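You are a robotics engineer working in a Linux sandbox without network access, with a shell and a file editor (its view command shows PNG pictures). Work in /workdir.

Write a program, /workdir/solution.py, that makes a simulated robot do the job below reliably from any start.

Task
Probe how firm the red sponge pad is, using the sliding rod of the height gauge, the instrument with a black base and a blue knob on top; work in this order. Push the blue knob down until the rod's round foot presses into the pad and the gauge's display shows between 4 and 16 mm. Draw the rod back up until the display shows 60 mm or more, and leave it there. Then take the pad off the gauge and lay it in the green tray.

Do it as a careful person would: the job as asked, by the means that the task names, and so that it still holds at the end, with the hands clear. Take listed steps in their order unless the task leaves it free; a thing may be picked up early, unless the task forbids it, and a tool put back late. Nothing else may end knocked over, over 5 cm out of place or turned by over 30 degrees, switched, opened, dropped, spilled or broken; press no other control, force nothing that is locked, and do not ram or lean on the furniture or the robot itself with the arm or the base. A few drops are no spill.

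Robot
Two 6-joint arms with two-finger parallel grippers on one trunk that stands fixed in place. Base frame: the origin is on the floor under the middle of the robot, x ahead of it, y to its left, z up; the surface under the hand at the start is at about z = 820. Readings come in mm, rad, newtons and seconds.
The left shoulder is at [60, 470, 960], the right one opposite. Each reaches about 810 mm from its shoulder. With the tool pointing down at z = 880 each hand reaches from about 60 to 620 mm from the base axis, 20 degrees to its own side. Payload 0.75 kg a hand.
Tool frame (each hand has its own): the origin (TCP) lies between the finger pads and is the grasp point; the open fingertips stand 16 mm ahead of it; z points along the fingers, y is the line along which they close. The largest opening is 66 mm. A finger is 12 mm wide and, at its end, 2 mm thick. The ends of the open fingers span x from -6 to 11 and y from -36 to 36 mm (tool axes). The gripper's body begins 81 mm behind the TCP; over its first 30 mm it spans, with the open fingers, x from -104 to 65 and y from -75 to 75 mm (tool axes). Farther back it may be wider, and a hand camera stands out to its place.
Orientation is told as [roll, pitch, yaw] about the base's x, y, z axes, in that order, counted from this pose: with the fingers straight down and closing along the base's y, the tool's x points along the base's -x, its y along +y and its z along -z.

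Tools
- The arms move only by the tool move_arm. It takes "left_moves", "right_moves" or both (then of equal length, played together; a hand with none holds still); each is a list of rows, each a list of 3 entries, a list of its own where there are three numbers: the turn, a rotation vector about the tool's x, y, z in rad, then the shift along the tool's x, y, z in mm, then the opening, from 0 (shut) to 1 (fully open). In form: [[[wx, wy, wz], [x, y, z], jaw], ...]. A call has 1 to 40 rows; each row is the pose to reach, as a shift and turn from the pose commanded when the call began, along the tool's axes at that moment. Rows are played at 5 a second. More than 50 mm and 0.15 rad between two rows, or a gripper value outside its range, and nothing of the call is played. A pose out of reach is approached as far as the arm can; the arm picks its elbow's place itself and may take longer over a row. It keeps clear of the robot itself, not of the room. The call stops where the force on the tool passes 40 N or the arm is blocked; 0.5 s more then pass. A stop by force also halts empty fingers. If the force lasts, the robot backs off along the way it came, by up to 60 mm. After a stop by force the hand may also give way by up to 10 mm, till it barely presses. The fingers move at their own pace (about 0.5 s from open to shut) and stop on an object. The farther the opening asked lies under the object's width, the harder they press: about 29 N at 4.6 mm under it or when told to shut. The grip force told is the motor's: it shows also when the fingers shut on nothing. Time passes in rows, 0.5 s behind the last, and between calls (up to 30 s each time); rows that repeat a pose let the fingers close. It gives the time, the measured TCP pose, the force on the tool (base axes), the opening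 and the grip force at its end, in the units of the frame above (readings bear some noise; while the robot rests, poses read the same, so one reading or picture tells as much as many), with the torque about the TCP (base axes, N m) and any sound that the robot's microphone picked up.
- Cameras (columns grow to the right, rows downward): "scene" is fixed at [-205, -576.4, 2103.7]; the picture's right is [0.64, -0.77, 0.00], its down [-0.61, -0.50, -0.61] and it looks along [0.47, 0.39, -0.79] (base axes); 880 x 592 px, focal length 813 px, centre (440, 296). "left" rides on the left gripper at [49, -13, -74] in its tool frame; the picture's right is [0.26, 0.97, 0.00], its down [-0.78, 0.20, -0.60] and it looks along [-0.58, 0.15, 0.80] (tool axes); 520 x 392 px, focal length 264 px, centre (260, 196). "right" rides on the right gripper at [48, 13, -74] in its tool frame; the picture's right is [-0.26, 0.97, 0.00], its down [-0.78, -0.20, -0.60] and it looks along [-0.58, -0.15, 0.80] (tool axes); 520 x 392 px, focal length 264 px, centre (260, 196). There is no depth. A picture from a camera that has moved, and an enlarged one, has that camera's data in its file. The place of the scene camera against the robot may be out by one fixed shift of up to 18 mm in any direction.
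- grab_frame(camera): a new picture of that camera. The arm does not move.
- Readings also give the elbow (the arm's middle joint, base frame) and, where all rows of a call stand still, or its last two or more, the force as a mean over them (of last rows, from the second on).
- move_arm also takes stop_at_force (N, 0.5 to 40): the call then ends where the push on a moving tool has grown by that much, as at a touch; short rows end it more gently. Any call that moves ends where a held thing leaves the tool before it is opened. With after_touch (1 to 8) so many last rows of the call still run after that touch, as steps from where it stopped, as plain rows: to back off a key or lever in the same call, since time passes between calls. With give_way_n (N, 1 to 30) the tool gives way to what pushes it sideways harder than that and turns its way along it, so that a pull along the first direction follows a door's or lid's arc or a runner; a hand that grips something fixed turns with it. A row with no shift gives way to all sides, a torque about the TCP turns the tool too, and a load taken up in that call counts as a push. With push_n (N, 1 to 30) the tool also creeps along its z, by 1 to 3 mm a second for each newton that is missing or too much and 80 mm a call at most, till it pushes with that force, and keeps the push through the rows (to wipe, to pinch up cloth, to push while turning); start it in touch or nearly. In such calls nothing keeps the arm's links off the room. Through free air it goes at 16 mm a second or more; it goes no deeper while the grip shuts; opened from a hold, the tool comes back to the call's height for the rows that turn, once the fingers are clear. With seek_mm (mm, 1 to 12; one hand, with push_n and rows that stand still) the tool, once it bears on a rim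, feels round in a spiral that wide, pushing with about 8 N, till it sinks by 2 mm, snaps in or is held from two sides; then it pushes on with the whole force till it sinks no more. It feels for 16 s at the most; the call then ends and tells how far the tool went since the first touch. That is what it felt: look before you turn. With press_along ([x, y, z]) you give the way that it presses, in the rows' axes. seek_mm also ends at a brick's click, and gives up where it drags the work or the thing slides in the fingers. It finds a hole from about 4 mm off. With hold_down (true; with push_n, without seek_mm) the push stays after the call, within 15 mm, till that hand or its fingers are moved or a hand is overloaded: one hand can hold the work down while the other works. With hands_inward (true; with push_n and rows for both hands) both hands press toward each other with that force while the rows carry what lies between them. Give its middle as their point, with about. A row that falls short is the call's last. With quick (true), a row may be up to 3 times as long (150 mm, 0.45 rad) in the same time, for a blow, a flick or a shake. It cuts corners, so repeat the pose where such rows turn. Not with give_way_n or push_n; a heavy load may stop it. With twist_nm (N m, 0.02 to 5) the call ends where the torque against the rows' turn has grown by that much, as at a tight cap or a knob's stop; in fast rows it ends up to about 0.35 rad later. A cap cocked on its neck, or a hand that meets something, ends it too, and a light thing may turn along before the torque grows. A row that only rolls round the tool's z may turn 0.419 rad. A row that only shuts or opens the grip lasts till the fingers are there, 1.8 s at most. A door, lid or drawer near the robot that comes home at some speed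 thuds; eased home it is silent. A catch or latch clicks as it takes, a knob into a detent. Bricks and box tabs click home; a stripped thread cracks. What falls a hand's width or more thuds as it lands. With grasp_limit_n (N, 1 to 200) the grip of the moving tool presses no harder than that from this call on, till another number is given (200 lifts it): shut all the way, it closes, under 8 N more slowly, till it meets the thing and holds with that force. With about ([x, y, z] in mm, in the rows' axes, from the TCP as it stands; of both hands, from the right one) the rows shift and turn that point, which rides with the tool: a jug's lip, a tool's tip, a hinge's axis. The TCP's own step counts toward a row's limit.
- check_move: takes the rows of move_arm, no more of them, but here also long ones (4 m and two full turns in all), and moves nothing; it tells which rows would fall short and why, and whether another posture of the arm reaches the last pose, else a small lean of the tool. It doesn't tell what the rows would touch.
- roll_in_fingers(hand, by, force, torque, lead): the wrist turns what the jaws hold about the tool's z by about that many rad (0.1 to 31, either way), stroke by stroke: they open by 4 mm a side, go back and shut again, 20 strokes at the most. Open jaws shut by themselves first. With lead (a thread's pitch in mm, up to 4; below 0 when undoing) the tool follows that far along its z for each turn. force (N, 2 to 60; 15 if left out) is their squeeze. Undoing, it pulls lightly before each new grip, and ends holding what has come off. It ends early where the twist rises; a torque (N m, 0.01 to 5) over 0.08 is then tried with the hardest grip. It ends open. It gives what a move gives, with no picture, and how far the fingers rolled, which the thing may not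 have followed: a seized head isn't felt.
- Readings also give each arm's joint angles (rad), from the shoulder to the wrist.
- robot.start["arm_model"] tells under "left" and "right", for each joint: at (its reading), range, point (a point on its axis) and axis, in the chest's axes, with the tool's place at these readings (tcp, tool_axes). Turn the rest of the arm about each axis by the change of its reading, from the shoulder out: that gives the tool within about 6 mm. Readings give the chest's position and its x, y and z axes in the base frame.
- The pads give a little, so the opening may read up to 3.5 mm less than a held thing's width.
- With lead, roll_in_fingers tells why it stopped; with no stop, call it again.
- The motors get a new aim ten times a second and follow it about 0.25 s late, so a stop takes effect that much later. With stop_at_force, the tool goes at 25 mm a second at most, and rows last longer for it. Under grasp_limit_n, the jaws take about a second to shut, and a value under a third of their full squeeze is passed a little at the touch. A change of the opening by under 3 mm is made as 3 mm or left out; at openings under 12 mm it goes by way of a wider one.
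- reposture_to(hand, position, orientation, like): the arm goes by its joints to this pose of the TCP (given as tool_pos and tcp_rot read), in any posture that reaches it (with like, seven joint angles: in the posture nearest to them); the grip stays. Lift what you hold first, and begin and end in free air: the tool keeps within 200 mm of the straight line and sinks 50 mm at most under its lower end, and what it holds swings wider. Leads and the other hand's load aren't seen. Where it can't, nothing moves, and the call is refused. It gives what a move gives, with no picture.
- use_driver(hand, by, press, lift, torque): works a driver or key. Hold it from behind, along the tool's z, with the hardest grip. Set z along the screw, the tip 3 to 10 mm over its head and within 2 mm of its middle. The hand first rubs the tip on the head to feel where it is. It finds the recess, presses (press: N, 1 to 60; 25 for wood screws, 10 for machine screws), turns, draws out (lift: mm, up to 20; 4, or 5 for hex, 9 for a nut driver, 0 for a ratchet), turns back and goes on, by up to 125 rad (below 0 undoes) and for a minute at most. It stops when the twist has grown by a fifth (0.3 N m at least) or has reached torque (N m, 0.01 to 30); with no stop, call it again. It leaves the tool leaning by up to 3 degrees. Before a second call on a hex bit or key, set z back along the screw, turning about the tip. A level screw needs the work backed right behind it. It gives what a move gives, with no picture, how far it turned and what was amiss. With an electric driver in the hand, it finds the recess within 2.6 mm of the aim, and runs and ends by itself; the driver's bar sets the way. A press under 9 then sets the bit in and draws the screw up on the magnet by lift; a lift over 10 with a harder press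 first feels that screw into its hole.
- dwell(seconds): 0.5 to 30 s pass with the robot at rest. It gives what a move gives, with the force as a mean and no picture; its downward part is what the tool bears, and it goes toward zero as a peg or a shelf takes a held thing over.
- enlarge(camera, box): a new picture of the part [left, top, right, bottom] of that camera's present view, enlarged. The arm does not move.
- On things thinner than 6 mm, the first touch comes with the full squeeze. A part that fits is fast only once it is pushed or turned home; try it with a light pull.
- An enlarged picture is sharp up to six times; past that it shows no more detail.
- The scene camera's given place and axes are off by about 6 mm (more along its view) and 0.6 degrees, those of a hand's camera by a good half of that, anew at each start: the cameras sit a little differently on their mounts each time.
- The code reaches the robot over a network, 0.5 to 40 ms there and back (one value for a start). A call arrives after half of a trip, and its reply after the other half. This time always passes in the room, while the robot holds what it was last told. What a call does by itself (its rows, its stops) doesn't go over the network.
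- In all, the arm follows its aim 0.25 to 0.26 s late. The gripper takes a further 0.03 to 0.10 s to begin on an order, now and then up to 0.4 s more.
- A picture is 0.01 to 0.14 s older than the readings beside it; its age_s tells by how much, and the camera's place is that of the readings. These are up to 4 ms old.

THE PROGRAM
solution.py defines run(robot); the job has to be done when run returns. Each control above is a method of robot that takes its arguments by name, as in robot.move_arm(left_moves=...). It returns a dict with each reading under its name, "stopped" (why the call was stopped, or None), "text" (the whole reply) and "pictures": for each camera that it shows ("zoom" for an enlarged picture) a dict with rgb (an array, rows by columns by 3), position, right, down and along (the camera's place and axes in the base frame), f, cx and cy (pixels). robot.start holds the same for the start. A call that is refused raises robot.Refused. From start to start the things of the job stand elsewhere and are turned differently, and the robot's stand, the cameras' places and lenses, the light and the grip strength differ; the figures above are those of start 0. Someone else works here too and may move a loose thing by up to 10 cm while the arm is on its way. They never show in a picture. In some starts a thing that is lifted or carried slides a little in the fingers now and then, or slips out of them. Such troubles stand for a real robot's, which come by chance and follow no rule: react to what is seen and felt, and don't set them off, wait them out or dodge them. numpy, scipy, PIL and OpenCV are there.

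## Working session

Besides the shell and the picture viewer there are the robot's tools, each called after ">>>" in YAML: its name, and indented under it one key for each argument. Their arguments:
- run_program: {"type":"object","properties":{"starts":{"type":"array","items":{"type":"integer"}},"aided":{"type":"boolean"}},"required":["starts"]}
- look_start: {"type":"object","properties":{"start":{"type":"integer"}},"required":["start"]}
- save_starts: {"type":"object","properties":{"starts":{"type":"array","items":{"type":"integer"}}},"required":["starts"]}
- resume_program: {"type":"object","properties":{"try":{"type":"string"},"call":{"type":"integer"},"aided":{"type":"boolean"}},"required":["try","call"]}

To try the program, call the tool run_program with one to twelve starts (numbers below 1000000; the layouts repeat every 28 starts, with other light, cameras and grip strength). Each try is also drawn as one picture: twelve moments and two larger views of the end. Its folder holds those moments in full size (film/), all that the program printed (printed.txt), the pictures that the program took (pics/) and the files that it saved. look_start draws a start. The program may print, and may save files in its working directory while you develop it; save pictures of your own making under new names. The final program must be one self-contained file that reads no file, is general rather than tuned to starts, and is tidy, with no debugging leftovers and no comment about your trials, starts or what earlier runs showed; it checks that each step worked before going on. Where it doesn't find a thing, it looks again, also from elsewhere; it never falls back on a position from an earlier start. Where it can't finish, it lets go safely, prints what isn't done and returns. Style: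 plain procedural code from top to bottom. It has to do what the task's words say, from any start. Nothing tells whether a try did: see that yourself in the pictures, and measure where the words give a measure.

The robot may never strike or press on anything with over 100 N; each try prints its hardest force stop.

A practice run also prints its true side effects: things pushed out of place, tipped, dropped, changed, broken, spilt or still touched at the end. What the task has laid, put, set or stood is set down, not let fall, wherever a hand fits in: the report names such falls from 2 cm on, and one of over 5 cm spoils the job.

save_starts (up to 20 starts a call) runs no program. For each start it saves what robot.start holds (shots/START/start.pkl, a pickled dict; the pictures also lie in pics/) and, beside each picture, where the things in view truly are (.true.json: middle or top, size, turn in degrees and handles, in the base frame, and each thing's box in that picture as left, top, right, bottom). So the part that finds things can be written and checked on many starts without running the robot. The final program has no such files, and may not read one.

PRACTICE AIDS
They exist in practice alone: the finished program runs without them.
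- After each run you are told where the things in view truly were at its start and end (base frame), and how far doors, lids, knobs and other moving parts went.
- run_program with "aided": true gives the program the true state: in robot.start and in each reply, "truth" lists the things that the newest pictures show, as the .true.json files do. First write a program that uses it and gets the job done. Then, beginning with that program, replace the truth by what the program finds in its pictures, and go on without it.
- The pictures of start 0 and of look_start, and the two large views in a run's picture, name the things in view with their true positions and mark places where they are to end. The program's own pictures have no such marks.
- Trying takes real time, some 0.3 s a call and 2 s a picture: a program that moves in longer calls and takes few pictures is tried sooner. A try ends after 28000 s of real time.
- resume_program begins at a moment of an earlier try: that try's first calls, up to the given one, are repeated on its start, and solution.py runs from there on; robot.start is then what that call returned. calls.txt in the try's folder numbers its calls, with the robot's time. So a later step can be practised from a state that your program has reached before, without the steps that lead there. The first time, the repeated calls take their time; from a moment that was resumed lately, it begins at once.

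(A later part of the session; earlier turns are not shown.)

```bash
cd /workdir && cat src/c_vis.py
```

```text
# ---------------------------------------------------------------- finding things in a picture

def sample(image, uv):
    return map_coordinates(image, [uv[..., 1] - 0.5, uv[..., 0] - 0.5], order=1, mode='nearest')


def colour_of(rgb, colour, near=None, part=None):
    """Mask of the pixels of that colour, and an image that steps sharply at their border.

    With the mask of a region, a pixel has to reach that part of the colour's strength in there.
    """
    r, g, b = cv2.GaussianBlur(np.float32(rgb), (0, 0), 0.8).transpose(2, 0, 1)
    if colour == 'red':
        purity, least, image = (r - np.maximum(g, b) - np.abs(g - b)) / (r + 25), 0.15, r - 0.6 * (g + b)
    elif colour == 'green':
        purity, least, image = (g - np.maximum(r, b)) / (g + 25), 0.15, g - np.maximum(r, b)
    else:
        purity, least, image = (b - np.maximum(r, g)) / (b + 25), 0.2, b - r
    if near is not None and np.any(purity * near > least):
        strength = purity * np.sqrt(np.max([r, g, b], axis=0))
        return cv2.GaussianBlur(strength, (0, 0), 1.2) > part * np.median(strength[purity * near > least]), image
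    return purity > least, image


def blobs(mask):
    """Outlines of the mask's patches, the largest first."""
    found = cv2.findContours(np.uint8(mask), cv2.RETR_EXTERNAL, cv2.CHAIN_APPROX_NONE)[0]
    return [c[:, 0] + 0.5 for c in sorted(found, key=cv2.contourArea, reverse=True) if len(c) >= 16]


def area(outline):
    return cv2.contourArea(np.float32(outline[:, :2]))


def silhouette(uv):
    return uv[cv2.convexHull(np.float32(uv), returnPoints=False)[:, 0]]


def filled(shape, uv):
    return cv2.fillConvexPoly(np.zeros(shape, np.float32), np.int32(np.round(silhouette(uv))), 1)


def steepest(image, points, normals, steps):
    """The points moved along their normals to where the image rises, and by how much it does."""
    profile = sample(image, points[:, None] + steps[None, :, None] * normals[:, None])
    weight = np.clip(np.gradient(profile, axis=1), 0, None) ** 2
    offset = weight @ steps / (weight.sum(1) + 1e-9)
    return points + normals * offset[:, None], profile[:, -1] - profile[:, 0]


def fine_outline(outlines, image):
    """Some hundred points of the outlines, to a part of a pixel, none from the picture's border."""
    points = []
    for outline in outlines:
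        along = np.roll(outline, -4, 0) - np.roll(outline, 4, 0)
        normals = along[:, ::-1] * [-1, 1] / (np.linalg.norm(along, axis=1)[:, None] + 1e-9)
        normals *= np.sign(((outline - outline.mean(0)) * normals).sum())
        inside = np.all((outline > 2) & (outline < np.array(image.shape[::-1]) - 2), axis=1)
        points.append(steepest(-image, outline, normals, np.arange(-4, 2.6, 0.25))[0][inside])
    points = np.vstack(points)
    return points[::len(points) // 300 + 1]


def outside_by(uv, outline):
    """How far each point of the outline lies outside the silhouette of uv."""
    hull = silhouette(uv)
    sides = np.roll(hull, -1, 0) - hull
    normals = sides[:, ::-1] * [1, -1] / (np.linalg.norm(sides, axis=1)[:, None] + 1e-9)
    return (outline @ normals.T - (hull * normals).sum(1)).max(1)


def fit_shape(cam, outline, shape, pose, rise=100.0, tilt=5.0):
    """The pose, near the given one, in which the shape's silhouette follows the outline.

    rise and tilt say how far it may leave the given height and slope. Returns that pose
    and the share of the outline that it explains.
    """
    def changed(x):
        return pose[0] + x[:3], pose[1] @ Rotation.from_rotvec(x[3:], degrees=True).as_matrix()

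    def gaps(x):
        return outside_by(project(cam, placed(changed(x), shape)), outline)

    def misfit(x, scale):
        gap = gaps(x)
        softened = scale * np.sign(gap) * np.sqrt(np.log1p((gap / scale) ** 2))
        return np.r_[softened * np.where(gap > 0, 1.4, 1), x[2] / rise, x[3:5] / tilt, x[5] / 200]

    x = np.zeros(6)
    if len(outline) < 10:
        return pose, 0.0
    for scale in (5, 1):
        x = least_squares(misfit, x, args=(scale,), max_nfev=60).x
    gap = gaps(x)
    return changed(x), np.mean(np.abs(gap) < 1.5) - np.mean(gap > 3)


def find_lying(pic, colour, shape, z):
    """Pose of the coloured thing within reach that lies about level at height z, or None."""
    mask, image = colour_of(pic['rgb'], colour)
    length, width = np.ptp(shape, axis=0)[:2]
    patches = []
    for outline in blobs(mask):
        points = cast(pic, outline, z)
        cover = area(points) / length / width
        if 0.04 < cover < 2 and within_reach(points.mean(0)):
            patches.append((outline, points.mean(0), cover))
    best, best_share = None, 0.35
    for middle in [middle for _, middle, cover in patches if cover > 0.25]:
        parts = [outline for outline, at, _ in patches if np.linalg.norm(at - middle) < 0.7 * length]
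        (x, y), _, angle = cv2.minAreaRect(np.float32(cast(pic, np.vstack(parts), z)[:, :2]))
        for yaw in angle + np.arange(0, 180, 45):
            guess = np.array([x, y, z]), turn('z', yaw)
            pose, share = fit_shape(pic, fine_outline(parts, image), shape, guess, pic['rise'], 0.05)
            if share > best_share:
                best, best_share = (np.r_[pose[0][:2], z], pose[1]), share
    return best


def match_knob(pic, mask, knob, within):
    """The best match for the knob's silhouette near where that point shows: its score and place."""
    middle = project(pic, knob)
    rim = project(pic, knob + KNOB_SHAPE) - middle
    n = int(np.abs(rim).max() * 1.3) + 2
    inner = filled((2 * n + 1, 2 * n + 1), rim + n)
    outer = filled(inner.shape, 1.3 * rim + n) - inner
    scores = cv2.filter2D(np.float32(mask), -1, inner / inner.sum() - outer / outer.sum())
    depth = (knob - pic['position']) @ pic['along']
    v, u = np.indices(scores.shape) + 0.5
    scores[np.hypot(u - middle[0], v - middle[1]) > within * pic['f'] / depth] = -1
    k = np.argmax(scores)
    return scores.flat[k], pic['position'] + depth * rays(pic, [u.flat[k], v.flat[k]])


def find_gauge(pic, reading):
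    """Pose of the gauge, known by a blue knob with a line of lit text under it, or None."""
    z = TABLE_Z + KNOB_AT_ZERO + reading
    mask = colour_of(pic['rgb'], 'blue')[0]
    lit = colour_of(pic['rgb'], 'green')[0] & (pic['rgb'][..., 1] > 70)
    lit = cast(pic, np.argwhere(lit)[:, ::-1] + 0.5, TABLE_Z + DISPLAY[2])[:, :2]
    best, best_score = None, 0.45
    for outline in blobs(mask):
        points = cast(pic, outline, z)
        if not (0.5 < area(points) / KNOB[0] ** 2 < 3 and within_reach(points.mean(0))):
            continue
        score, knob = match_knob(pic, mask, points.mean(0), KNOB[0] / 2)
        text = lit[np.linalg.norm(lit - knob[:2], axis=1) < 55]
        if score > best_score and len(text) > 12:
            spread, directions = np.linalg.eigh(np.cov(text.T))
            if 10 ** 2 < spread[1] < 22 ** 2 and spread[0] < spread[1] / 2:
                back = directions[:, 0] * np.sign(directions[:, 0] @ (knob - pic['position'])[:2])
                best, best_score = (np.r_[knob[:2], TABLE_Z], turn('z', heading(back))), score
    return best


def refine_knob(pic, knob):
    """Where a hand's picture shows the knob that is expected near that point, or None."""
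    mask, image = colour_of(pic['rgb'], 'blue')
    guesses = [pic['position'] + (knob - pic['position']) * k for k in (0.8, 0.9, 1, 1.1, 1.25)]
    score, knob = max((match_knob(pic, mask, guess, 50) for guess in guesses), key=lambda m: m[0])
    outlines = blobs(mask * filled(mask.shape, project(pic, knob + 1.3 * KNOB_SHAPE)))
    if score < 0.4 or not outlines:
        return None
    pose, share = fit_shape(pic, fine_outline(outlines[:1], image), KNOB_SHAPE, (knob, np.eye(3)))
    return pose[0] if share > 0.6 else knob


def refine_pad(pic, pad, on_gauge, roughly=False):
    """Pose of the pad that a hand's picture shows near the given one, and how well it fits.

    The gauge's base mirrors the pad, so red is judged strictly there. Elsewhere its shaded sides
    are pale, so red is judged loosely, or only the upper face is taken.
    """
    size = pic['rgb'].shape[:2]
    expected = silhouette(project(pic, placed(pad, PAD_SHAPE)))
    slack = (70 if roughly else 10) * pic['f'] / np.linalg.norm(pad[0] - pic['position'])
    fits = [(pad, 0.0)]
    for part, shape in ([(0.35, PAD_SHAPE), (0.5, PAD_SHAPE), (0.62, PAD_SHAPE)] if on_gauge else
                        [(0.1, PAD_SHAPE), (0.2, PAD_SHAPE), (0.62, PAD_FACE)]):
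        mask, image = colour_of(pic['rgb'], 'red', filled(size, expected), part)
        parts = [outline for outline in blobs(mask) if area(outline) > 0.06 * area(expected)
                 and outside_by(expected, outline.mean(0)[None])[0] < slack]
        if sum(map(area, parts)) > 0.25 * area(expected):
            middle = (parts[0].min(0) + parts[0].max(0)) / 2
            centre = pic['position'] + (pad[0] - pic['position']) @ pic['along'] * rays(pic, middle)
            pose, share = fit_shape(pic, fine_outline(parts, image), shape, (centre, pad[1]) if roughly else pad)
            region = filled(size, project(pic, placed(pose, shape)))
            fits.append((pose, share * min(1, 1.2 * np.sum(mask * region) / (region.sum() + 1))))
    return max(fits, key=lambda fit: fit[1])


def calibrate_camera(pic, tool, hand):
    """A hand camera's place in tool axes, set right by how the open fingers show, and how surely."""
    cam = {**pic, **{axis: pic[axis] @ tool[1] for axis in ('right', 'down', 'along')},
           'position': local(tool, pic['position'])}
    grey = cv2.GaussianBlur(np.float32(pic['rgb']).mean(2), (0, 0), 0.6)
    grey /= np.percentile(grey, 75) + 1e-6
    points, normals = [], []
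    for corners in FINGER_OUTLINES * [1, 1 if hand == 'right' else -1, 1]:
        uv = project(cam, corners)
        for k in range(3):
            normal = unit(uv[k + 1] - uv[k])[::-1] * [1, -1]
            normals += [normal * np.sign(normal @ (uv[k:k + 2].mean(0) - uv.mean(0)))] * 10
            points += [corners[k] + s * (corners[k + 1] - corners[k]) for s in np.linspace(0.15, 0.85, 10)]
    points, normals = np.array(points), np.array(normals)

    shifts = np.array(list(itertools.product(np.arange(-9, 9.1, 0.75), repeat=3)))
    uv = project(cam, points - shifts[:, None])
    contrast = np.clip(sample(grey, uv + 2 * normals) - sample(grey, uv - 2 * normals), -0.4, 0.4)
    shift = shifts[np.argmax(contrast.mean(1))]
    edges, step = steepest(grey, project(cam, points - shift), normals, np.arange(-4, 4.1, 0.25))
    clear = step > 0.25

    def misfit(s):
        return np.r_[((project(cam, points - s) - edges) * normals).sum(1)[clear], 0.1 * s]

    cam['position'] = cam['position'] + least_squares(misfit, shift, loss='soft_l1', f_scale=0.4).x
    return cam, clear.mean()
```

```bash
cd /workdir && cat src/e_plan.py
```

```text
# ---------------------------------------------------------------- choosing where the hand goes

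def support_z(job, point):
    """Height of what a thing at that point would lie on."""
    low, high = GAUGE_BOXES[0]
    on_gauge = local(job.gauge, point)[:2]
    if np.all((on_gauge > low[:2]) & (on_gauge < high[:2])):
        return TABLE_Z + high[2]
    return TABLE_Z + TRAY_FLOOR * np.all(np.abs(local(job.tray, point)[:2]) < TRAY_INSIDE)


def room_in_tray(job, centres, axes):
    """Least distance from the tray's walls of a pad at each of the centres."""
    half = np.abs(PAD_SHAPE @ axes.T @ job.tray[1]).max(0)[:2]
    return (TRAY_INSIDE - half - np.abs(local(job.tray, centres)[..., :2])).min(-1)


def clearance(job, tool, above):
    """Least distance of the open hand from the parts of gauge and tray that rise over that height.

    The table counts too, except for the ends of the fingers.
    """
    balls = np.vstack([HAND_BALLS, HAND_BALLS * [1, -1, 1, 1]])
    centres = tool[0][..., None, :] + balls[:, :3] @ tool[1].T
    gaps = [(centres[..., 2] - balls[:, 3] - TABLE_Z)[..., balls[:, 2] < -40].min(-1)]
    for pose, boxes in ((job.gauge, GAUGE_BOXES), (job.tray, TRAY_BOXES)):
        points = local(pose, centres)
        for low, high in boxes[pose[0][2] + boxes[:, 1, 2] > above]:
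            beyond = np.maximum(0, np.maximum(low - points, points - high))
            gaps.append((np.linalg.norm(beyond, axis=-1) - balls[:, 3]).min(-1))
    return np.min(gaps, axis=0)


def strain(hand, tool):
    """A cost for the arm's posture; huge where it is out of reach or the wrist may wind up.

    The wrist winds up to its stops where the tool passes through the forearm's line or over it.
    """
    arm = placed(tool, WRIST) - SHOULDERS[hand]
    length, azimuth = np.linalg.norm(arm, axis=-1), np.radians(heading(arm.T))
    slope = np.arccos(np.minimum(1, length / 2 / ARM_LINK)) - np.arcsin(arm[..., 2] / length)
    x, y, z = tool[1][:, 2]
    ahead, aside = x * np.cos(azimuth) + y * np.sin(azimuth), y * np.cos(azimuth) - x * np.sin(azimuth)
    bend = np.hypot(aside, np.maximum(0, -z * np.cos(slope) - ahead * np.sin(slope)))
    askew = np.abs((heading(tool[1][:, 1]) - 90 - np.degrees(azimuth) + 180) % 360 - 180)
    cost = 0.1 * np.maximum(0, length - 530) + 10 * (askew / 60) ** 2 + 60 * np.maximum(0, 0.35 - bend)
    return np.where((length > 200) & (length < WRIST_REACH) & (askew < 100) & (bend > 0.18), cost, 1000)


def passable(hand, poses):
    """Whether the arm can follow straight moves through all these poses."""
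    for (start, axes), (end, end_axes) in zip(poses, poses[1:]):
        spin = Rotation.from_matrix(axes.T @ end_axes).as_rotvec()
        for part in np.linspace(0.1, 1, 12):
            tool = start + part * (end - start), axes @ Rotation.from_rotvec(part * spin).as_matrix()
            if strain(hand, tool) > 500:
                return False
    return True


def laid_flat(pad, pinch):
    """A leaning pad as it would lie if it swung down about the corner to be pinched."""
    if is_level(pad):
        return pad
    normal, corner = pad[1][:, 2], np.sign(pinch[0]) * PAD / 2 * [1, 1, 0]
    axes = Rotation.from_rotvec(unit(np.cross(normal, UP)) * np.arccos(normal[2])).as_matrix() @ pad[1]
    return np.r_[(placed(pad, corner) - axes @ corner)[:2], underside(pad) + PAD[2] / 2], axes


def pinch_pose(pad, pinch, back=0.0, up=0.0):
    """Pose of the tool for a pinch: its fingertips' place, azimuth and dip in the flat pad's frame."""
    tip, azimuth, dip = pinch
    pad = laid_flat(pad, pinch)
    axes = pad[1] @ pointing(azimuth, dip)
    return placed(pad, tip) - axes @ FINGERTIP - back * ahead_of(axes) + up * UP, axes


def choose_pinch(job, pad, hands):
    """The room there is, the hand and the pinch for the best way to take the pad by a low corner."""
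    options = []
    for hand, corner, dip in itertools.product(hands, itertools.product((1, -1), repeat=2), range(35, 91, 5)):
        tip = np.r_[corner * (PAD[:2] / 2 - PINCH_DEPTH / np.sqrt(2)), PINCH_HEIGHT]
        pinch = tip, heading(-np.array(corner)), dip
        raised = placed(pad, np.r_[corner, -1] * PAD / 2)[2] - underside(pad)
        tool, hover = pinch_pose(pad, pinch), pinch_pose(pad, pinch, *HOVER)
        gaps = [clearance(job, pinch_pose(pad, pinch, *at), underside(pad) + 8)
                for at in [FIRST_LOOK, *CLOSE_LOOKS, *LAST_STRETCH, (0, 0), (20, 30)]]
        if raised < 28 and gaps[0] > 5 and passable(hand, [job.home[hand], hover, tool]):
            room = min(gaps)
            cost = strain(hand, tool) - 2 * min(room, 15) + 200 * (room < 0) + 0.3 * abs(dip - 65) + raised
            options.append((cost + 20 * hands.index(hand), room, hand, pinch))
    if not options:
        raise Trouble('the pad is out of reach')
    return min(options, key=lambda option: option[0])[1:]


def is_at_gauge(job, pose):
    return np.linalg.norm((pose[0] - job.gauge[0])[:2]) < 130


def at_carry_height(job, pose):
    return np.r_[pose[0][:2], UNDER_FOOT_Z if is_at_gauge(job, pose) else CARRY_Z], pose[1]


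def choose_spot(job, hand, pinch, centres, room_at):
    """The best of these centres for the pinched pad, as its pose and the pinch there, or None."""
    tip, azimuth, dip = pinch
    outward = heading(centres.mean(0) - SHOULDERS[hand])
    best, best_cost = None, 500
    for swing, steeper in itertools.product(range(-50, 51, 10), range(-10, 21, 5)):
        if not 38 < dip + steeper <= 90:
            continue
        axes = turn('z', outward + swing - azimuth)
        tool = pinch_pose((centres, axes), (tip, azimuth, dip + steeper))
        room, gap = room_at(centres, axes), clearance(job, tool, TABLE_Z + 10)
        cost = strain(hand, tool) - np.minimum(room, 35) - np.minimum(gap, 20) - 0.05 * room + 0.4 * abs(steeper)
        cost[(room < 15) | (gap < 8)] = 1000
        k = np.argmin(cost)
        hover = pinch_pose(at_carry_height(job, (centres[k] + job.offset[hand], axes)), pinch)
        if cost[k] < best_cost and passable(hand, [tool_pose(job, hand), hover, (tool[0][k], tool[1])]):
            best, best_cost = ((centres[k], axes), (tip, azimuth, dip + steeper)), cost[k]
    return best


def spot_in_tray(job, hand, pinch):
    height = TRAY_FLOOR + (PAD[2] - TRAY[2]) / 2
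    centres = placed(job.tray, [[x, y, height] for x in range(-72, 73, 6) for y in range(-40, 41, 5)])
    return choose_spot(job, hand, pinch, centres, lambda at, axes: room_in_tray(job, at, axes))


def spot_on_table(job, hand, pinch):
    """A place between gauge and tray where the other hand can take the pad over."""
    other = SHOULDERS['left' if hand == 'right' else 'right']
    centres = np.linspace(placed(job.gauge, GATE), job.tray[0], 40) * [1, 1, 0] + (TABLE_Z + PAD[2] / 2) * UP

    def room_at(at, _):
        from_tray = np.linalg.norm(np.maximum(0, np.abs(local(job.tray, at)) - TRAY / 2), axis=1)
        from_gauge = np.linalg.norm((at - job.gauge[0])[:, :2], axis=1)
        return np.min([from_tray - 100, from_gauge - 140, 700 - np.linalg.norm(at - other, axis=1)], axis=0)

    return choose_spot(job, hand, pinch, centres, room_at)


def spot_on_gauge(job, hand, pinch):
    """The pad's seat under the foot, with the pad turned so that the hand stays in front."""
    tip, azimuth, dip = pinch
    options = [((placed(job.gauge, PAD_SEAT), job.gauge[1] @ turn('z', yaw)), (tip, azimuth, min(dip, 50)))
               for yaw in range(0, 360, 90) if np.cos(np.radians(yaw + azimuth)) > 0]
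    best = min(options, key=lambda spot: strain(hand, pinch_pose(*spot)))
    return best if strain(hand, pinch_pose(*best)) < 500 else None


def before_gauge(job, hand, pinch, axes):
    """The pose by way of which the held pad goes into the gauge and out, turned to ease the wrist."""
    def cost(pad):
        tool = pinch_pose((pad[0] + job.offset[hand], pad[1]), pinch)
        return strain(hand, tool) + 1000 * (not passable(hand, [tool_pose(job, hand), tool]))

    return min([(placed(job.gauge, GATE), turn('z', yaw) @ axes) for yaw in range(-30, 31, 10)], key=cost)
```

```bash
cd /workdir && head -c 29000 src/f_act.py
```

```text
# ---------------------------------------------------------------- moving and looking

def tool_pose(job, hand):
    tilt = Rotation.from_euler('xyz', job.readings[hand + '_tcp_rot']).as_matrix()
    return np.array(job.readings[hand + '_tool_pos'], float), tilt @ turn('y', 180)


def play(job, hand, rows, **options):
    """One call of move_arm. A stop is trouble, unless it only doubts a hold that is still there."""
    reply = job.robot.move_arm(**{hand + '_moves': rows}, **options)
    job.readings.update(reply)
    if reply['stopped'] and 'held thing left' not in reply['stopped']:
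        raise Trouble(f"the {hand} arm {reply['stopped']}")
    if reply['stopped'] and job.holder == hand:
        check_hold(job)


def move(job, hand, pose, step=40.0, rest=0):
    """One straight move by as much as the hand reads away from the pose."""
    tool = tool_pose(job, hand)
    shift, spin = local(tool, pose[0]), Rotation.from_matrix(tool[1].T @ pose[1]).as_rotvec()
    count = int(np.clip(np.ceil(max(np.linalg.norm(shift) / step, np.linalg.norm(spin) / 0.14)), 1, 35))
    rows = [[(spin * k / count).tolist(), (shift * k / count).tolist(), job.jaw[hand]] for k in range(1, count + 1)]
    play(job, hand, rows + rows[-1:] * rest)


def off_by(job, hand, pose):
    return np.linalg.norm(tool_pose(job, hand)[0] - pose[0])


def settle(job, hand, pose, within, step=40.0):
    """Moves again while the soft joints leave the hand off the pose."""
    for _ in range(4):
        move(job, hand, pose, step)
        if off_by(job, hand, pose) < within:
            return
    if off_by(job, hand, pose) > within + 12:
        raise Trouble(f'the {hand} arm falls short')


def touch_down(job, hand):
    """Lowers the hand till it bears lightly on what is just under it."""
    for _ in range(3):
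        before = tool_pose(job, hand)
        play(job, hand, [[[0, 0, 0], [0, 0, 0], job.jaw[hand]]] * 6, push_n=3, press_along=(-UP @ before[1]).tolist())
        if off_by(job, hand, before) < 10:
            return


def shift_hand(job, hand, by, step=40.0, rest=0):
    position, axes = tool_pose(job, hand)
    move(job, hand, (position + by, axes), step, rest)


def ease_off(job, hand):
    """Raises the hand through the slack of its joints till it is just off what it bore on."""
    clear = tool_pose(job, hand)[0][2] + 4
    for _ in range(8):
        if tool_pose(job, hand)[0][2] < clear:
            shift_hand(job, hand, 6 * UP)


def set_jaw(job, hand, opening):
    job.jaw[hand] = opening
    shift_hand(job, hand, np.zeros(3), rest=3)


def park(job, hand):
    """Brings the arm back to where it began, by its joints if a straight move leaves it wound up."""
    if off_by(job, hand, job.home[hand]) > 40:
        move(job, hand, job.home[hand])
    start = job.robot.start
    joints = start[hand + '_joint angles']
    if np.abs(np.subtract(job.readings[hand + '_joint angles'], joints)).max() > 0.7:
        job.readings.update(job.robot.reposture_to(
            hand=hand, position=start[hand + '_tool_pos'], orientation=start[hand + '_tcp_rot'], like=joints))


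def let_go(job, hand):
    """Opens the hand, lifts it off what it was at, and draws it back."""
    if job.jaw[hand] < 1:
        set_jaw(job, hand, 1.0)
    if off_by(job, hand, job.home[hand]) > 40:
        position, axes = tool_pose(job, hand)
        settle(job, hand, (position + 28 * UP, axes), 10, step=15)
        shift_hand(job, hand, -100 * axes[:, 2])


def hand_picture(job, hand):
    """A picture of the hand's camera, placed rightly against the fingers."""
    pic = job.robot.grab_frame(camera=hand)['pictures'][hand]
    cam, tool = job.cameras[hand], tool_pose(job, hand)
    axes = {axis: tool[1] @ cam[axis] for axis in ('right', 'down', 'along')}
    return {**pic, **axes, 'position': placed(tool, cam['position']), 'rise': 30.0}


def scene_picture(job):
    return {**job.robot.grab_frame(camera='scene')['pictures']['scene'], 'rise': 0.1}


def aim_camera(job, hand, eye, target):
    """Brings the hand's camera to the eye, looking between the fingertips at the target."""
    sight = unit(target - eye)
    axes = pointing(heading(sight), 30 - np.degrees(np.arcsin(sight[2])))
    move(job, hand, (eye - axes @ job.cameras[hand]['position'], axes))


def calibrate(job, hand):
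    """Finds the place of the hand's camera; tries another background if the fingers show badly."""
    pic = job.robot.start['pictures'][hand]
    results = [calibrate_camera(pic, tool_pose(job, hand), hand)]
    while results[-1][1] < 0.7 and len(results) < 3:
        shift_hand(job, hand, np.array([30, -0.15 * SHOULDERS[hand][1], 0]), rest=2)
        pic = job.robot.grab_frame(camera=hand)['pictures'][hand]
        results.append(calibrate_camera(pic, tool_pose(job, hand), hand))
    job.cameras[hand] = max(results, key=lambda result: result[1])[0]
    park(job, hand)


def search(job, name, find):
    """Looks for a thing with the scene camera, then with the arms aside, then with their cameras."""
    found = find(scene_picture(job))
    if found is None:
        for hand, (position, axes) in job.home.items():
            move(job, hand, (position + [-60, 0.3 * position[1], 60], axes))
        found = find(scene_picture(job))
        for hand in job.home:
            park(job, hand)
    for hand, ahead in itertools.product(job.home, (150, 0)):
        if found is None:
            position = job.home[hand][0]
            eye = position * [1, 0.6, 1] + [-40, 0, 120]
            aim_camera(job, hand, eye, np.array([position[0] + 100 + ahead, 0.2 * position[1], TABLE_Z + ahead]))
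            found = find(hand_picture(job, hand))
            park(job, hand)
    if found is None:
        raise Trouble(f'the {name} is not to be seen')
    return found


def find_tray(pic):
    return find_lying(pic, 'green', TRAY_SHAPE, TABLE_Z + TRAY[2] / 2)


def find_pad(job, pic):
    pad = find_lying(pic, 'red', PAD_SHAPE, TABLE_Z + 28)
    return pad and (find_lying(pic, 'red', PAD_SHAPE, support_z(job, pad[0]) + PAD[2] / 2) or pad)


def survey(job):
    """With the hands parked, finds gauge, tray and pad anew; returns the pad's pose."""
    for hand in job.home:
        park(job, hand)
    pic = scene_picture(job)
    job.gauge = (find_gauge(pic, job.reading) or job.gauge
                 or search(job, 'height gauge', lambda other: find_gauge(other, job.reading)))
    job.tray = find_tray(pic) or search(job, 'green tray', find_tray)
    return find_pad(job, pic) or search(job, 'red pad', lambda other: find_pad(job, other))


# ---------------------------------------------------------------- working the gauge

def read_display(job):
    """Reads the display with the left hand's camera, from one viewpoint after another."""
    display = placed(job.gauge, DISPLAY)
    for eye in (None, [-250, 190, 45], [-200, 170, 90], [-190, 190, 20]):
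        if eye is not None:
            aim_camera(job, 'left', placed(job.gauge, DISPLAY + eye), display)
        elif off_by(job, 'left', job.home['left']) < 100:
            continue
        cam = job.cameras['left']
        middle = project(cam, local(tool_pose(job, 'left'), display))
        for zoom in (4, 6, 2.5):
            half = np.array(cam['rgb'].shape[1::-1]) / 2 / zoom
            box = np.r_[middle - half, middle + half].round().astype(int).tolist()
            value = display_value(job.robot.enlarge(camera='left', box=box)['pictures']['zoom'], job.gauge)
            if value is not None and value <= ROD_TRAVEL + 1:
                job.reading = value
                return value
    raise Trouble('the display can not be read')


def holds_knob(job):
    return job.jaw['right'] == 0 and abs(job.readings['right_grip_width'] - KNOB[0]) < 8


def grip_knob(job):
    """Takes the knob from the front, steering by the right hand's camera."""
    axes = job.gauge[1] @ pointing(-8, 22)
    seen = placed(job.gauge, (KNOB_AT_ZERO + job.reading) * UP)
    knob = seen + job.offset['right']
    for back in (90, 55, 28):
        settle(job, 'right', (knob - back * axes[:, 2], axes), back / 6)
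        knob = refine_knob(hand_picture(job, 'right'), knob)
        if knob is None:
            raise Trouble('the knob is not where it was seen')
    settle(job, 'right', (knob - 2 * axes[:, 0], axes), 2.5, step=15)
    set_jaw(job, 'right', 0.0)
    if not holds_knob(job):
        raise Trouble('the fingers missed the knob')
    job.offset['right'] = (knob - seen) * [1, 1, 0]


def slide_knob(job, by):
    """Moves the held knob up or down and returns what the display shows then."""
    shift_hand(job, 'right', by * UP, step=10, rest=1)
    if not holds_knob(job):
        raise Trouble('the knob slipped out of the fingers')
    return read_display(job)


def slide_rod(job, low, high):
    """Moves the held knob till the display shows a value between low and high."""
    for _ in range(6):
        if low <= job.reading <= high or low <= slide_knob(job, (low + high) / 2 - job.reading) <= high:
            return
    raise Trouble(f'the display stays at {job.reading} mm')


def press_pad(job):
    """Presses the foot well into the pad. Tells whether the pad was felt to hold the rod back."""
    read_display(job)
    grip_knob(job)
    slide_rod(job, PAD[2] + 1, PAD[2] + 7)
    for _ in range(6):
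        before = job.reading
        if slide_knob(job, -8) < 13.5:
            break
    if not 4 < job.reading < 15.5:
        raise Trouble(f'the display shows {job.reading} mm with the rod pressed down')
    print(f'Rod pressed down: the display shows {job.reading:.1f} mm.')
    return before - job.reading < 4


def raise_rod(job):
    """Leaves the rod drawn up, and checks that it stays there untouched."""
    if holds_knob(job) or read_display(job) < 62:
        if not holds_knob(job):
            grip_knob(job)
        slide_rod(job, 64.5, 69)
        let_go(job, 'right')
        if read_display(job) < 62:
            raise Trouble(f'the rod sank back to {job.reading} mm')
    print(f'Rod drawn up: the display shows {job.reading:.1f} mm.')


# ---------------------------------------------------------------- handling the pad

def as_it_rests(job, seen, pad):
    """The pad's pose by the scene camera, set right for the slope and height that a hand's camera saw."""
    axes = seen[1] if is_level(pad) else pad[1]
    half = (PAD_SHAPE @ axes[2]).max()
    supports = TABLE_Z + np.array([TRAY_FLOOR * (support_z(job, seen[0]) == TABLE_Z + TRAY_FLOOR), TRAY[2]])
    z = supports[np.argmin(np.abs(supports + half - pad[0][2]))] + half
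    scene = job.robot.start['pictures']['scene']
    return cast(scene, project(scene, seen[0]), z), axes


def approach_pad(job, seen, hands):
    """Goes to where a hand's camera has a clear view of the corner to be pinched.

    Returns the hand, the pinch, and the pad's pose by the scene camera and by that hand's.
    """
    resting = seen
    room, hand, pinch = choose_pinch(job, resting, hands)
    for _ in range(4):
        pad = resting[0] + job.offset[hand], resting[1]
        move(job, hand, pinch_pose(pad, pinch, *HOVER))
        settle(job, hand, pinch_pose(pad, pinch, *FIRST_LOOK), 12)
        pad, share = refine_pad(hand_picture(job, hand), pad, roughly=True)
        if share < 0.5:
            job.offset[hand] = np.zeros(3)
            raise Trouble('the pad is not where it was seen')
        resting = as_it_rests(job, seen, pad)
        surprise = np.linalg.norm((pad[0] - resting[0] - job.offset[hand])[:2])
        if surprise > 20 and not is_same_place(survey(job), seen):
            raise Trouble('the pad has moved')
        job.offset[hand] = pad[0] - resting[0]
        tried_hand, (_, azimuth, dip) = hand, pinch
        room, hand, pinch = choose_pinch(job, resting, hands)
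        if room < -4:
            raise Trouble('there is no room for the fingers at the pad')
        if surprise <= 20 and hand == tried_hand and pinch[1] == azimuth and abs(pinch[2] - dip) <= 15:
            return hand, pinch, resting, pad
        park(job, tried_hand)
    raise Trouble('the pad shows differently from each side')


def pinch_pad(job, hand, pinch, pad):
    """Runs the open fingers up to a corner of the pad and closes them low down. Returns the pad's pose."""
    for at in CLOSE_LOOKS:
        move(job, hand, pinch_pose(pad, pinch, *at), step=15)
        nearer, share = refine_pad(hand_picture(job, hand), pad)
        if share < 0.2 or share > 0.7 and np.linalg.norm(nearer[0] - pad[0]) > 12:
            raise Trouble('the pad has moved')
        if share > 0.7:
            pad = nearer
    for at in LAST_STRETCH:
        move(job, hand, pinch_pose(pad, pinch, *at), step=10)
    touch_down(job, hand)
    for opening in ((1 + PINCH_JAW) / 2, PINCH_JAW):
        set_jaw(job, hand, opening)
    job.holder, job.laid = hand, False
    check_hold(job)
    return pad


def check_hold(job):
    """Feels for the pad between the fingers, and closes them farther if the hold has slackened."""
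    hand, job.holder = job.holder, None
    while job.readings[hand + '_grasp_force'] < LEAST_HOLD:
        if job.jaw[hand] < PINCH_JAW / 2:
            raise Trouble('the pad is not in the fingers')
        set_jaw(job, hand, job.jaw[hand] - 0.1)
    job.holder = hand


def bring_pad(job, pad, pinch, within):
    """Brings the held pad to a pose given as the scene camera would see it."""
    hand = job.holder
    settle(job, hand, pinch_pose((pad[0] + job.offset[hand], pad[1]), pinch), within, step=25)
    check_hold(job)


def sag_of(job):
    """By how many degrees the held pad is seen to hang down from the fingertips."""
    pic, tool = hand_picture(job, job.holder), tool_pose(job, job.holder)
    angles = np.arange(0, 81, 5)
    ends = [placed(tool, FINGERTIP) + 0.7 * OVERHANG * (np.cos(angle) * ahead_of(tool[1]) - np.sin(angle) * UP)
            for angle in np.radians(angles)]
    return angles[sample(np.float32(colour_of(pic['rgb'], 'red')[0]), project(pic, ends)) > 0.5].max(initial=0)


def lay_pad(job, pad, pinch, sag):
    """Lays the held pad down and lets go. One that sags is let down in an arc about its far end."""
    hand = job.holder
    for angle in np.radians([angle for angle in (70, 52, 35) if angle < sag and not is_at_gauge(job, pad)]):
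        at = OVERHANG * (np.cos(angle) - 1), OVERHANG * np.sin(angle)
        move(job, hand, pinch_pose((pad[0] + job.offset[hand], pad[1]), pinch, *at), step=20)
    for up, within in ((28, 8), (10, 6)):
        bring_pad(job, (pad[0] + up * UP, pad[1]), pinch, within)
    touch_down(job, hand)
    job.holder, job.laid = None, True
    ease_off(job, hand)
    let_go(job, hand)


def shift_pad(job, seen, spot_for, hands):
    """Takes the pad and lays it on the spot chosen for it, or where the other hand can go on."""
    hand, pinch, resting, pad = approach_pad(job, seen, hands)
    job.offset[hand] = pinch_pad(job, hand, pinch, pad)[0] - resting[0]
    centre, axes = laid_flat(resting, pinch)
    held = centre, turn('z', heading(axes[:, 0]))
    if is_at_gauge(job, held):
        backward = held[1] @ turn('z', pinch[1]) @ [-20, 0, 0]
        bring_pad(job, at_carry_height(job, (centre + backward, held[1])), pinch, 6)
        held = before_gauge(job, hand, pinch, held[1])
        bring_pad(job, held, pinch, 10)
    bring_pad(job, at_carry_height(job, held), pinch, 15)
    if spot_for is spot_on_gauge:
        bring_pad(job, before_gauge(job, hand, pinch, held[1]), pinch, 10)

    planned_for = None
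    for _ in range(5):
        job.tray = find_tray(scene_picture(job)) or job.tray
        if planned_for is not None and is_same_place(job.tray, planned_for):
            break
        planned_for = job.tray
        spot = spot_for(job, hand, pinch) or spot_on_table(job, hand, pinch)
        if spot is None:
            raise Trouble('there is no place within reach for the pad')
        bring_pad(job, at_carry_height(job, spot[0]), pinch, 8)
    lay_pad(job, *spot, sag_of(job) + spot[1][2] - pinch[2])


def set_down(job):
    """Lowers a pad that is still held onto what is under it."""
    hand, job.holder = job.holder, None
    if hand:
        position, axes = tool_pose(job, hand)
        tip = placed((position, axes), FINGERTIP) - job.offset[hand]
        support = max(support_z(job, tip + ahead * axes[:, 2]) for ahead in (0, 50))
        settle(job, hand, (position + UP * min(0, support + 15 - tip[2]), axes), 6, step=15)
        touch_down(job, hand)
        ease_off(job, hand)


# ---------------------------------------------------------------- the job

def lies_under_foot(job, pad):
    return np.linalg.norm((pad[0] - placed(job.gauge, PAD_SEAT))[:2]) < 30


def probe_pad(job):
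    """Presses the rod into the pad, after putting the pad back if it is not under the foot."""
    pad = survey(job)
    if not lies_under_foot(job, pad):
        print('The pad is not under the foot; putting it back.')
        raise_rod(job)
        shift_pad(job, survey(job), spot_on_gauge, ['right', 'left'])
        if not lies_under_foot(job, survey(job)):
            raise Trouble('the pad is not under the foot')
    if not press_pad(job):
        raise_rod(job)
        if not lies_under_foot(job, survey(job)):
            raise Trouble('the foot came down beside the pad')


def stow_pad(job):
    """Lays the pad in the tray, by way of the table if one hand can't reach both."""
    for _ in range(3):
        pad = survey(job)
        if job.laid and room_in_tray(job, *pad) > -4:
            print('The pad lies in the tray.')
            return
        hands = sorted(SHOULDERS, key=lambda hand: np.linalg.norm(job.tray[0] - SHOULDERS[hand]))
        shift_pad(job, pad, spot_in_tray, hands)
    raise Trouble('the pad does not lie in the tray')


def withdraw(job):
    """Sets down what is held, lets go and parks both hands, as far as they will go."""
    moves = [(set_down, [])] + [(action, [hand]) for hand in job.home for action in (let_go, park)]
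    for action, arguments in moves:
        try:
            action(job, *arguments)
        except (Trouble, job.robot.Refused) as trouble:
            print(f'While withdrawing: {trouble}.')


def run(robot):
    job = SimpleNamespace(
        robot=robot, readings=dict(robot.start), cameras={}, gauge=None, tray=None,
        jaw={hand: 1.0 for hand in SHOULDERS}, offset={hand: np.zeros(3) for hand in SHOULDERS},
        reading=ROD_TRAVEL, holder=None, laid=False)
    job.home = {hand: tool_pose(job, hand) for hand in SHOULDERS}
    for hand in SHOULDERS:
        calibrate(job, hand)

    steps = [('press the rod into the pad', probe_pad), ('draw the rod back up', raise_rod),
             ('lay the pad in the tray', stow_pad), ('see that the rod is still up', raise_rod)]
    for number, (name, step) in enumerate(steps):
        for _ in range(5):
            try:
                step(job)
                break
            except (Trouble, robot.Refused) as trouble:
                print(f'Trying to {name}: {trouble}.')
                withdraw(job)
        else:
            print('Not done: ' + '; '.join(name for name, _ in steps[number:]) + '.')
            return
    for hand in SHOULDERS:
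        park(job, hand)
    print('Done.')
```

```bash
cd /workdir && cat src/d_ocr.py src/z_debug.py; echo ------; cat dev/x5.py; ls dev runs; head -c 1500 src/a_digits.py
```

```text
# ---------------------------------------------------------------- reading the display

def glyphs_in(ink, level):
    """The characters of a level line of text, each cut out tightly, from left to right."""
    marked = ink > level
    ends = np.flatnonzero(np.diff(np.r_[0, marked.any(0), 0])).reshape(-1, 2)
    cuts = []
    for left, right in ends:
        rows = np.flatnonzero(marked[:, left:right].any(1))
        cuts.append(ink[rows[0]:rows[-1] + 1, left:right])
    return cuts


def character(glyph, line_height):
    """The digit, point or m that the glyph is, or a question mark."""
    if len(glyph) < 0.4 * line_height:
        return '.'
    if glyph.shape[1] > len(glyph) and len(glyph) < 0.9 * line_height:
        return 'm'
    small = cv2.resize(glyph, DIGITS.shape[:0:-1], interpolation=cv2.INTER_AREA)
    likeness = [np.corrcoef(small.ravel(), digit.ravel())[0, 1] for digit in DIGITS]
    return str(np.argmax(likeness)) if max(likeness) > 0.75 else '?'


def display_lines(pic, gauge):
    """Brightness in each green window near the gauge's display, as if seen from straight ahead."""
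    side, up = np.meshgrid(np.arange(90, -90, -0.25), np.arange(70, -70, -0.25))
    uv = project(pic, placed(gauge, DISPLAY + np.stack([0 * side, side, up], -1)))
    front = cv2.remap(pic['rgb'], np.float32(uv - 0.5), None, cv2.INTER_LINEAR)
    bright = cv2.GaussianBlur(np.float32(front).mean(2), (0, 0), 0.6)
    for window in blobs(colour_of(front, 'green')[0])[:3]:
        middle, size, angle = cv2.minAreaRect(np.float32(window))
        if max(size) > 160 and min(size) > 30:
            level = cv2.getRotationMatrix2D(middle, (angle + 45) % 90 - 45, 1)
            line = cv2.getRectSubPix(cv2.warpAffine(bright, level, bright.shape[::-1]),
                                     (int(max(size) * 0.96), int(max(size) * 0.25)), middle)
            dark, light = np.percentile(line, [20, 97])
            yield (line - dark) / (light - dark + 1e-6)


def display_value(pic, gauge):
    """The number that the gauge's display shows in the picture, or None."""
    votes = []
    for ink in display_lines(pic, gauge):
        for level in (0.45, 0.55, 0.65, 0.75):
            glyphs = glyphs_in(ink, level)
            text = ''.join(character(glyph, max(map(len, glyphs))) for glyph in glyphs)
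            votes += re.findall(r'^(\d\d?\.\d\d)mm?$', text)
    return float(max(votes, key=votes.count)) if votes else None



import pickle as _pk
np.set_printoptions(suppress=True, precision=1, linewidth=220)
_T = {}; _L = []
def _wrap(name, after):
    f = globals()[name]
    def g(*a, **k):
        try:
            r = f(*a, **k)
        except Trouble as e:
            after(None, *a, **k); print('   !!', name, e); raise
        after(r, *a, **k)
        if name in ('refine_pad', 'refine_knob', 'display_value', 'hand_picture'): _L.append((name, _T['n'], a if name != 'hand_picture' else (a[1], tool_pose(*a)), k, r, _T.get('scouring pad')))
        return r
    globals()[name] = g
def _ypr(R): return Rotation.from_matrix(R).as_euler('xyz', degrees=True)
def _m(r, job, hand, pose, step=0, rest=0):
    p, R = tool_pose(job, hand); d = job.readings
    print(f" [{_T['n']}] t={d['time']:.1f}", hand[0], 'to', pose[0], 'err', p - pose[0], np.degrees(Rotation.from_matrix(R @ pose[1].T).as_rotvec()), 'F', d[hand + '_wrist_force'], 'w', d[hand + '_grip_width'], d[hand + '_grasp_force'], 'j', np.degrees(d[hand + '_joint angles'])[4:].round(), (d['stopped'] or '')[:90], [l[:120] for l in d['text'].split('\n') if 'reach' in l or 'sound' in l or 'hear' in l] or '')
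_wrap('move', _m)
_wrap('touch_down', lambda r, job, hand, t=None: (print('   touch', t), _m(r, job, hand, tool_pose(job, hand))))
_fs = fit_shape
def fit_shape(*a, **k):
    r = _fs(*a, **k); _T.setdefault('sh', []).append(round(float(r[1]), 2)); return r
def _sh():
    return _T.pop('sh', [])
def _tp():
    t = _T.get('scouring pad'); return '' if not t else f"TRUE {t['centre']} {[c[2] for c in t.get('corners', [])]}"
_wrap('refine_pad', lambda r, pic, pad, roughly=False: print(f" [{_T['n']}]   pad", r[0][0], r[0][0] - pad[0], _ypr(r[0][1]), round(r[1], 2), _sh() and '', _tp()))
_wrap('refine_knob', lambda r, pic, k: print(f" [{_T['n']}]   knob", r, None if r is None else r - k, _sh()))
_wrap('find_lying', lambda r, pic, c, s, z: print(f" [{_T['n']}]   find", c, r and (r[0], round(heading(r[1][:, 0]), 1)), max(_sh(), default=None)))
_wrap('find_gauge', lambda r, pic, c: print(f" [{_T['n']}]   gauge", r and (r[0], round(heading(r[1][:, 0]), 1))))
_wrap('display_value', lambda r, pic, g: print(f" [{_T['n']}]   display", r))
_wrap('calibrate_camera', lambda r, pic, t, h: print('   cam', h, r[0]['position'], r[1]))
_wrap('choose_pinch', lambda r, *a: print('   pinch', r))
_wrap('check_hold', lambda r, job: print(f" [{_T['n']}]   hold", job.holder, 'offset', job.offset.get(job.holder), _tp()))
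def _sp(r, job, hand, pinch, centres, room_at):
    if r is None: print('   spot none'); return
    t = pinch_pose(*r)
    print('   spot', r[0][0], 'yaw', round(heading(r[0][1][:, 0])), 'dip', r[1][2], 'room', room_at(r[0][0][None], r[0][1]), 'gap', round(float(clearance(job, t, 830))), 'strain', round(float(strain(hand, t)), 1))
_wrap('choose_spot', _sp)
_wrap('as_it_rests', lambda r, *a: print('   rests', r[0], _ypr(r[1])))
_wrap('hand_picture', lambda *a: 0)
class _R:
    def __init__(s, r): s.r = r; s.start = r.start; s.Refused = r.Refused; _T['n'] = 0
    def __getattr__(s, n):
        def f(**k):
            r = getattr(s.r, n)(**k); _T['n'] += 1
            for t in r.get('truth', []) if r.get('pictures') else []: _T[t['name']] = t
            return r
        return f
_run = run
def run(robot):
    import io, contextlib
    out = io.StringIO()
    try:
        with contextlib.redirect_stdout(out): _run(_R(robot))
    finally:
        open('trace.txt', 'w').write(out.getvalue()); _pk.dump(_L, open('log.pkl', 'wb'))
        print('\n'.join(l for l in out.getvalue().split('\n') if not l.startswith(' ')))
_wrap('sag_of', lambda r, job: print(f" [{_T['n']}]   sag", r, _tp()))
------
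_S = {'swing': False}
_bring = bring_pad
def loosen(job, by):
    hand = job.holder
    rows = [[[0, 0, 0], [0, 0, 0], job.jaw[hand] + by], [[0, 0, 0], [0, 0, 0], job.jaw[hand]], [[0, 0, 0], [0, 0, 0], job.jaw[hand]]]
    job.readings.update(job.robot.move_arm(**{hand + '_moves': rows}))
def bring_pad(job, pad, pinch, within):
    _bring(job, pad, pinch, within)
    if _S['swing'] and pad[0][2] > 950:
        _S['swing'] = False
        for by in (0.06, 0.09, 0.12, 0.15):
            loosen(job, by)
            if sag_of(job) > 30 or job.readings[job.holder + '_grasp_force'] < 0.5: break
        print('SWING', by, _tp())
def scatter(job, rng):
    pad = survey(job)
    hand, pinch, resting, seen = approach_pad(job, pad, ['right', 'left'])
    job.offset[hand] = pinch_pad(job, hand, pinch, seen)[0] - resting[0]
    centre, axes = laid_flat(resting, pinch); held = centre, turn('z', heading(axes[:, 0]))
    if is_at_gauge(job, held):
        bring_pad(job, at_carry_height(job, (centre + held[1] @ turn('z', pinch[1]) @ [-20, 0, 0], held[1])), pinch, 6)
        held = before_gauge(job, hand, pinch, held[1]); bring_pad(job, held, pinch, 10)
    bring_pad(job, at_carry_height(job, held), pinch, 15)
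    for _ in range(200):
        kind = rng.choice(['base', 'side', 'end'], p=[.3, .4, .3]); off = rng.uniform(-45, 35)
        if kind == 'base': c = placed(job.gauge, [-68 - rng.uniform(8, 45), rng.uniform(-30, 80), 0])
        elif kind == 'side': c = placed(job.tray, [rng.uniform(-120, 120), rng.choice([-1, 1]) * (91 + off), 0])
        else: c = placed(job.tray, [rng.choice([-1, 1]) * (126 + off), rng.uniform(-85, 85), 0])
        c[2] = 930 if kind == 'base' else rng.uniform(920, 965)
        goal = c, turn('z', heading(c - SHOULDERS[hand]) + rng.uniform(-40, 40) - pinch[1])
        tool = pinch_pose(goal, pinch)
        if 300 < c[0] < 480 and passable(hand, [tool_pose(job, hand), tool]) and clearance(job, tool, 830) > 8 and strain(hand, tool) < 8: break
    bring_pad(job, goal, pinch, 10)
    job.holder = None; job.laid = False
    slow = rng.random() < 0.5
    if slow:
        for o in (0.58, 0.66, 0.74): set_jaw(job, hand, o)
    set_jaw(job, hand, 1.0)
    withdraw(job); scene_picture(job)
    print('DROP', kind, 'slow' * slow, f"[{_T['n']}]", _tp())
def run(robot):
    job = SimpleNamespace(
        robot=robot, readings=dict(robot.start), cameras={}, gauge=None, tray=None,
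        jaw={hand: 1.0 for hand in SHOULDERS}, offset={hand: np.zeros(3) for hand in SHOULDERS},
        reading=ROD_TRAVEL, holder=None, laid=False)
    job.home = {hand: tool_pose(job, hand) for hand in SHOULDERS}
    for hand in SHOULDERS: calibrate(job, hand)
    rng = np.random.default_rng(int(robot.start['pictures']['scene']['rgb'].sum()) + SEED)
    for trial in range(NTRIAL):
        if trial == 0 and SWING: _S['swing'] = True
        else:
            try: scatter(job, rng)
            except Trouble as e: print('scatter:', e); withdraw(job); job.laid = False
        for k in range(4):
            try:
                stow_pad(job); print('OK', k, f"[{_T['n']}]", _tp()); break
            except (Trouble, robot.Refused) as e:
                print('T:', str(e)[:70], f"[{_T['n']}]"); withdraw(job)
        else:
            print('FAIL', _tp()); return
SEED, NTRIAL, SWING = 0, 4, True
dev:
base.py
e1.py
e2.py
e3.py
e4.py
e5.py
e6.py
fits.py
h.py
mkdig.py
mont.py
pics.py
t1.py
t10.py
t11.py
t12.py
t2.py
t3.py
t4.py
t5.py
t6.py
t7.py
t8.py
t9.py
tr.sh
vis.py
x1.py
x2.py
x3.py
x4.py
x5.py

runs:
003_start1
004_start1
004_start19
005_start1
006_start1
007_start1
008_start19
009_start1
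009_start21
010_start1
010_start21
010_start7
011_start21
012_start1
012_start10
012_start13
012_start16
012_start2
012_start22
012_start23
012_start24
012_start3
012_start9
013_start13
013_start23
014_start10
014_start13
014_start2
014_start23
014_start24
014_start9
015_start10
015_start13
015_start2
015_start21
015_start23
015_start24
015_start9
016_start1
016_start16
016_start19
016_start21
016_start23
016_start24
016_start26
016_start3
017_start0
017_start11
017_start13
017_start17
017_start2
017_start20
017_start25
017_start27
017_start5
017_start8
018_start1040
018_start139
018_start150
018_start161
018_start2051
018_start3062
018_start40073
018_start50084
018_start60095
018_start700106
018_start800117
018_start900128
019_start0
019_start11
019_start13
019_start17
019_start2
019_start20
019_start25
019_start27
019_start5
019_start8
# The display's digits 0 to 9, in four shades.
DIGIT_ROWS = """
    .-+##+-. .-+##-.. .-+##+-. .-+##+-. ....+#+. -######- ..++#+-. +######+ .-+##++. .-+##+-.
    -+#####- -+###-.. -######- -######- ...+##+. +##++++- .+#####- +######+ -##++##- -######-
    -#+--+#+ +++##-.. +#+--+#+ +#+--+#+ ..-###+. +#+..... -##--++- .-.--+#+ +#+..+#+ +#+--+#+
    +#+..-#+ -.-##-.. ---..-#+ ---..+#+ ..+#+#+. +#+..... +#+..... ....-#+- +#+..+#+ ##-..+#+
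    ##-..-## ..-##-.. .....+#+ ...--+#- .-#+-#+. +#++#+-. +#++++-. ....+#-. -##--+#- ##-..+##
    ##-..-## ..-##-.. ....+##- ..-###+. .++.-#+. +######- #######- ...-#+.. .+####+. +#+--###
    ##-..-## ..-##-.. ..-+##-. ..-+##+- -#-.-#+. +++--+#+ ##+--+#+ ...##-.. -+#++##- -#######
    ##-..-#+ ..-##-.. .-+#+-.. ....-+#+ ##--+#+- .....-## ##-..-## ..-#+... +#+..+#+ .-++--#+
    +#-..+#+ ..-##-.. .+#+-... -+-..-## ######## --...-## +#+..-## ..+#+... ##-..-## .....+#+
    +#+--+#- ..-##-.. +##----- +#+..+## ---++#+- +#+--+#+ +#+--+#+ .-##-... +#+..+#+ -+-.-##-
    -#####+. +++###++ #######+ +######+ ....-#+. +######- -######- .-##-... +##++##+ +#####+.
    .-+##+-. ++##+##+ ++##+#++ .++##++. ....-#+. .++#++-. .-+##+-. .-#+.... .-+##+-. .+###+-."""
DIGITS = np.reshape(['.-+#'.index(shade) for shade in ''.join(DIGIT_ROWS.split())], (12, 10, 8)).swapaxes(0, 1)


class Trouble(Exception):
    """A step did not work out."""
```

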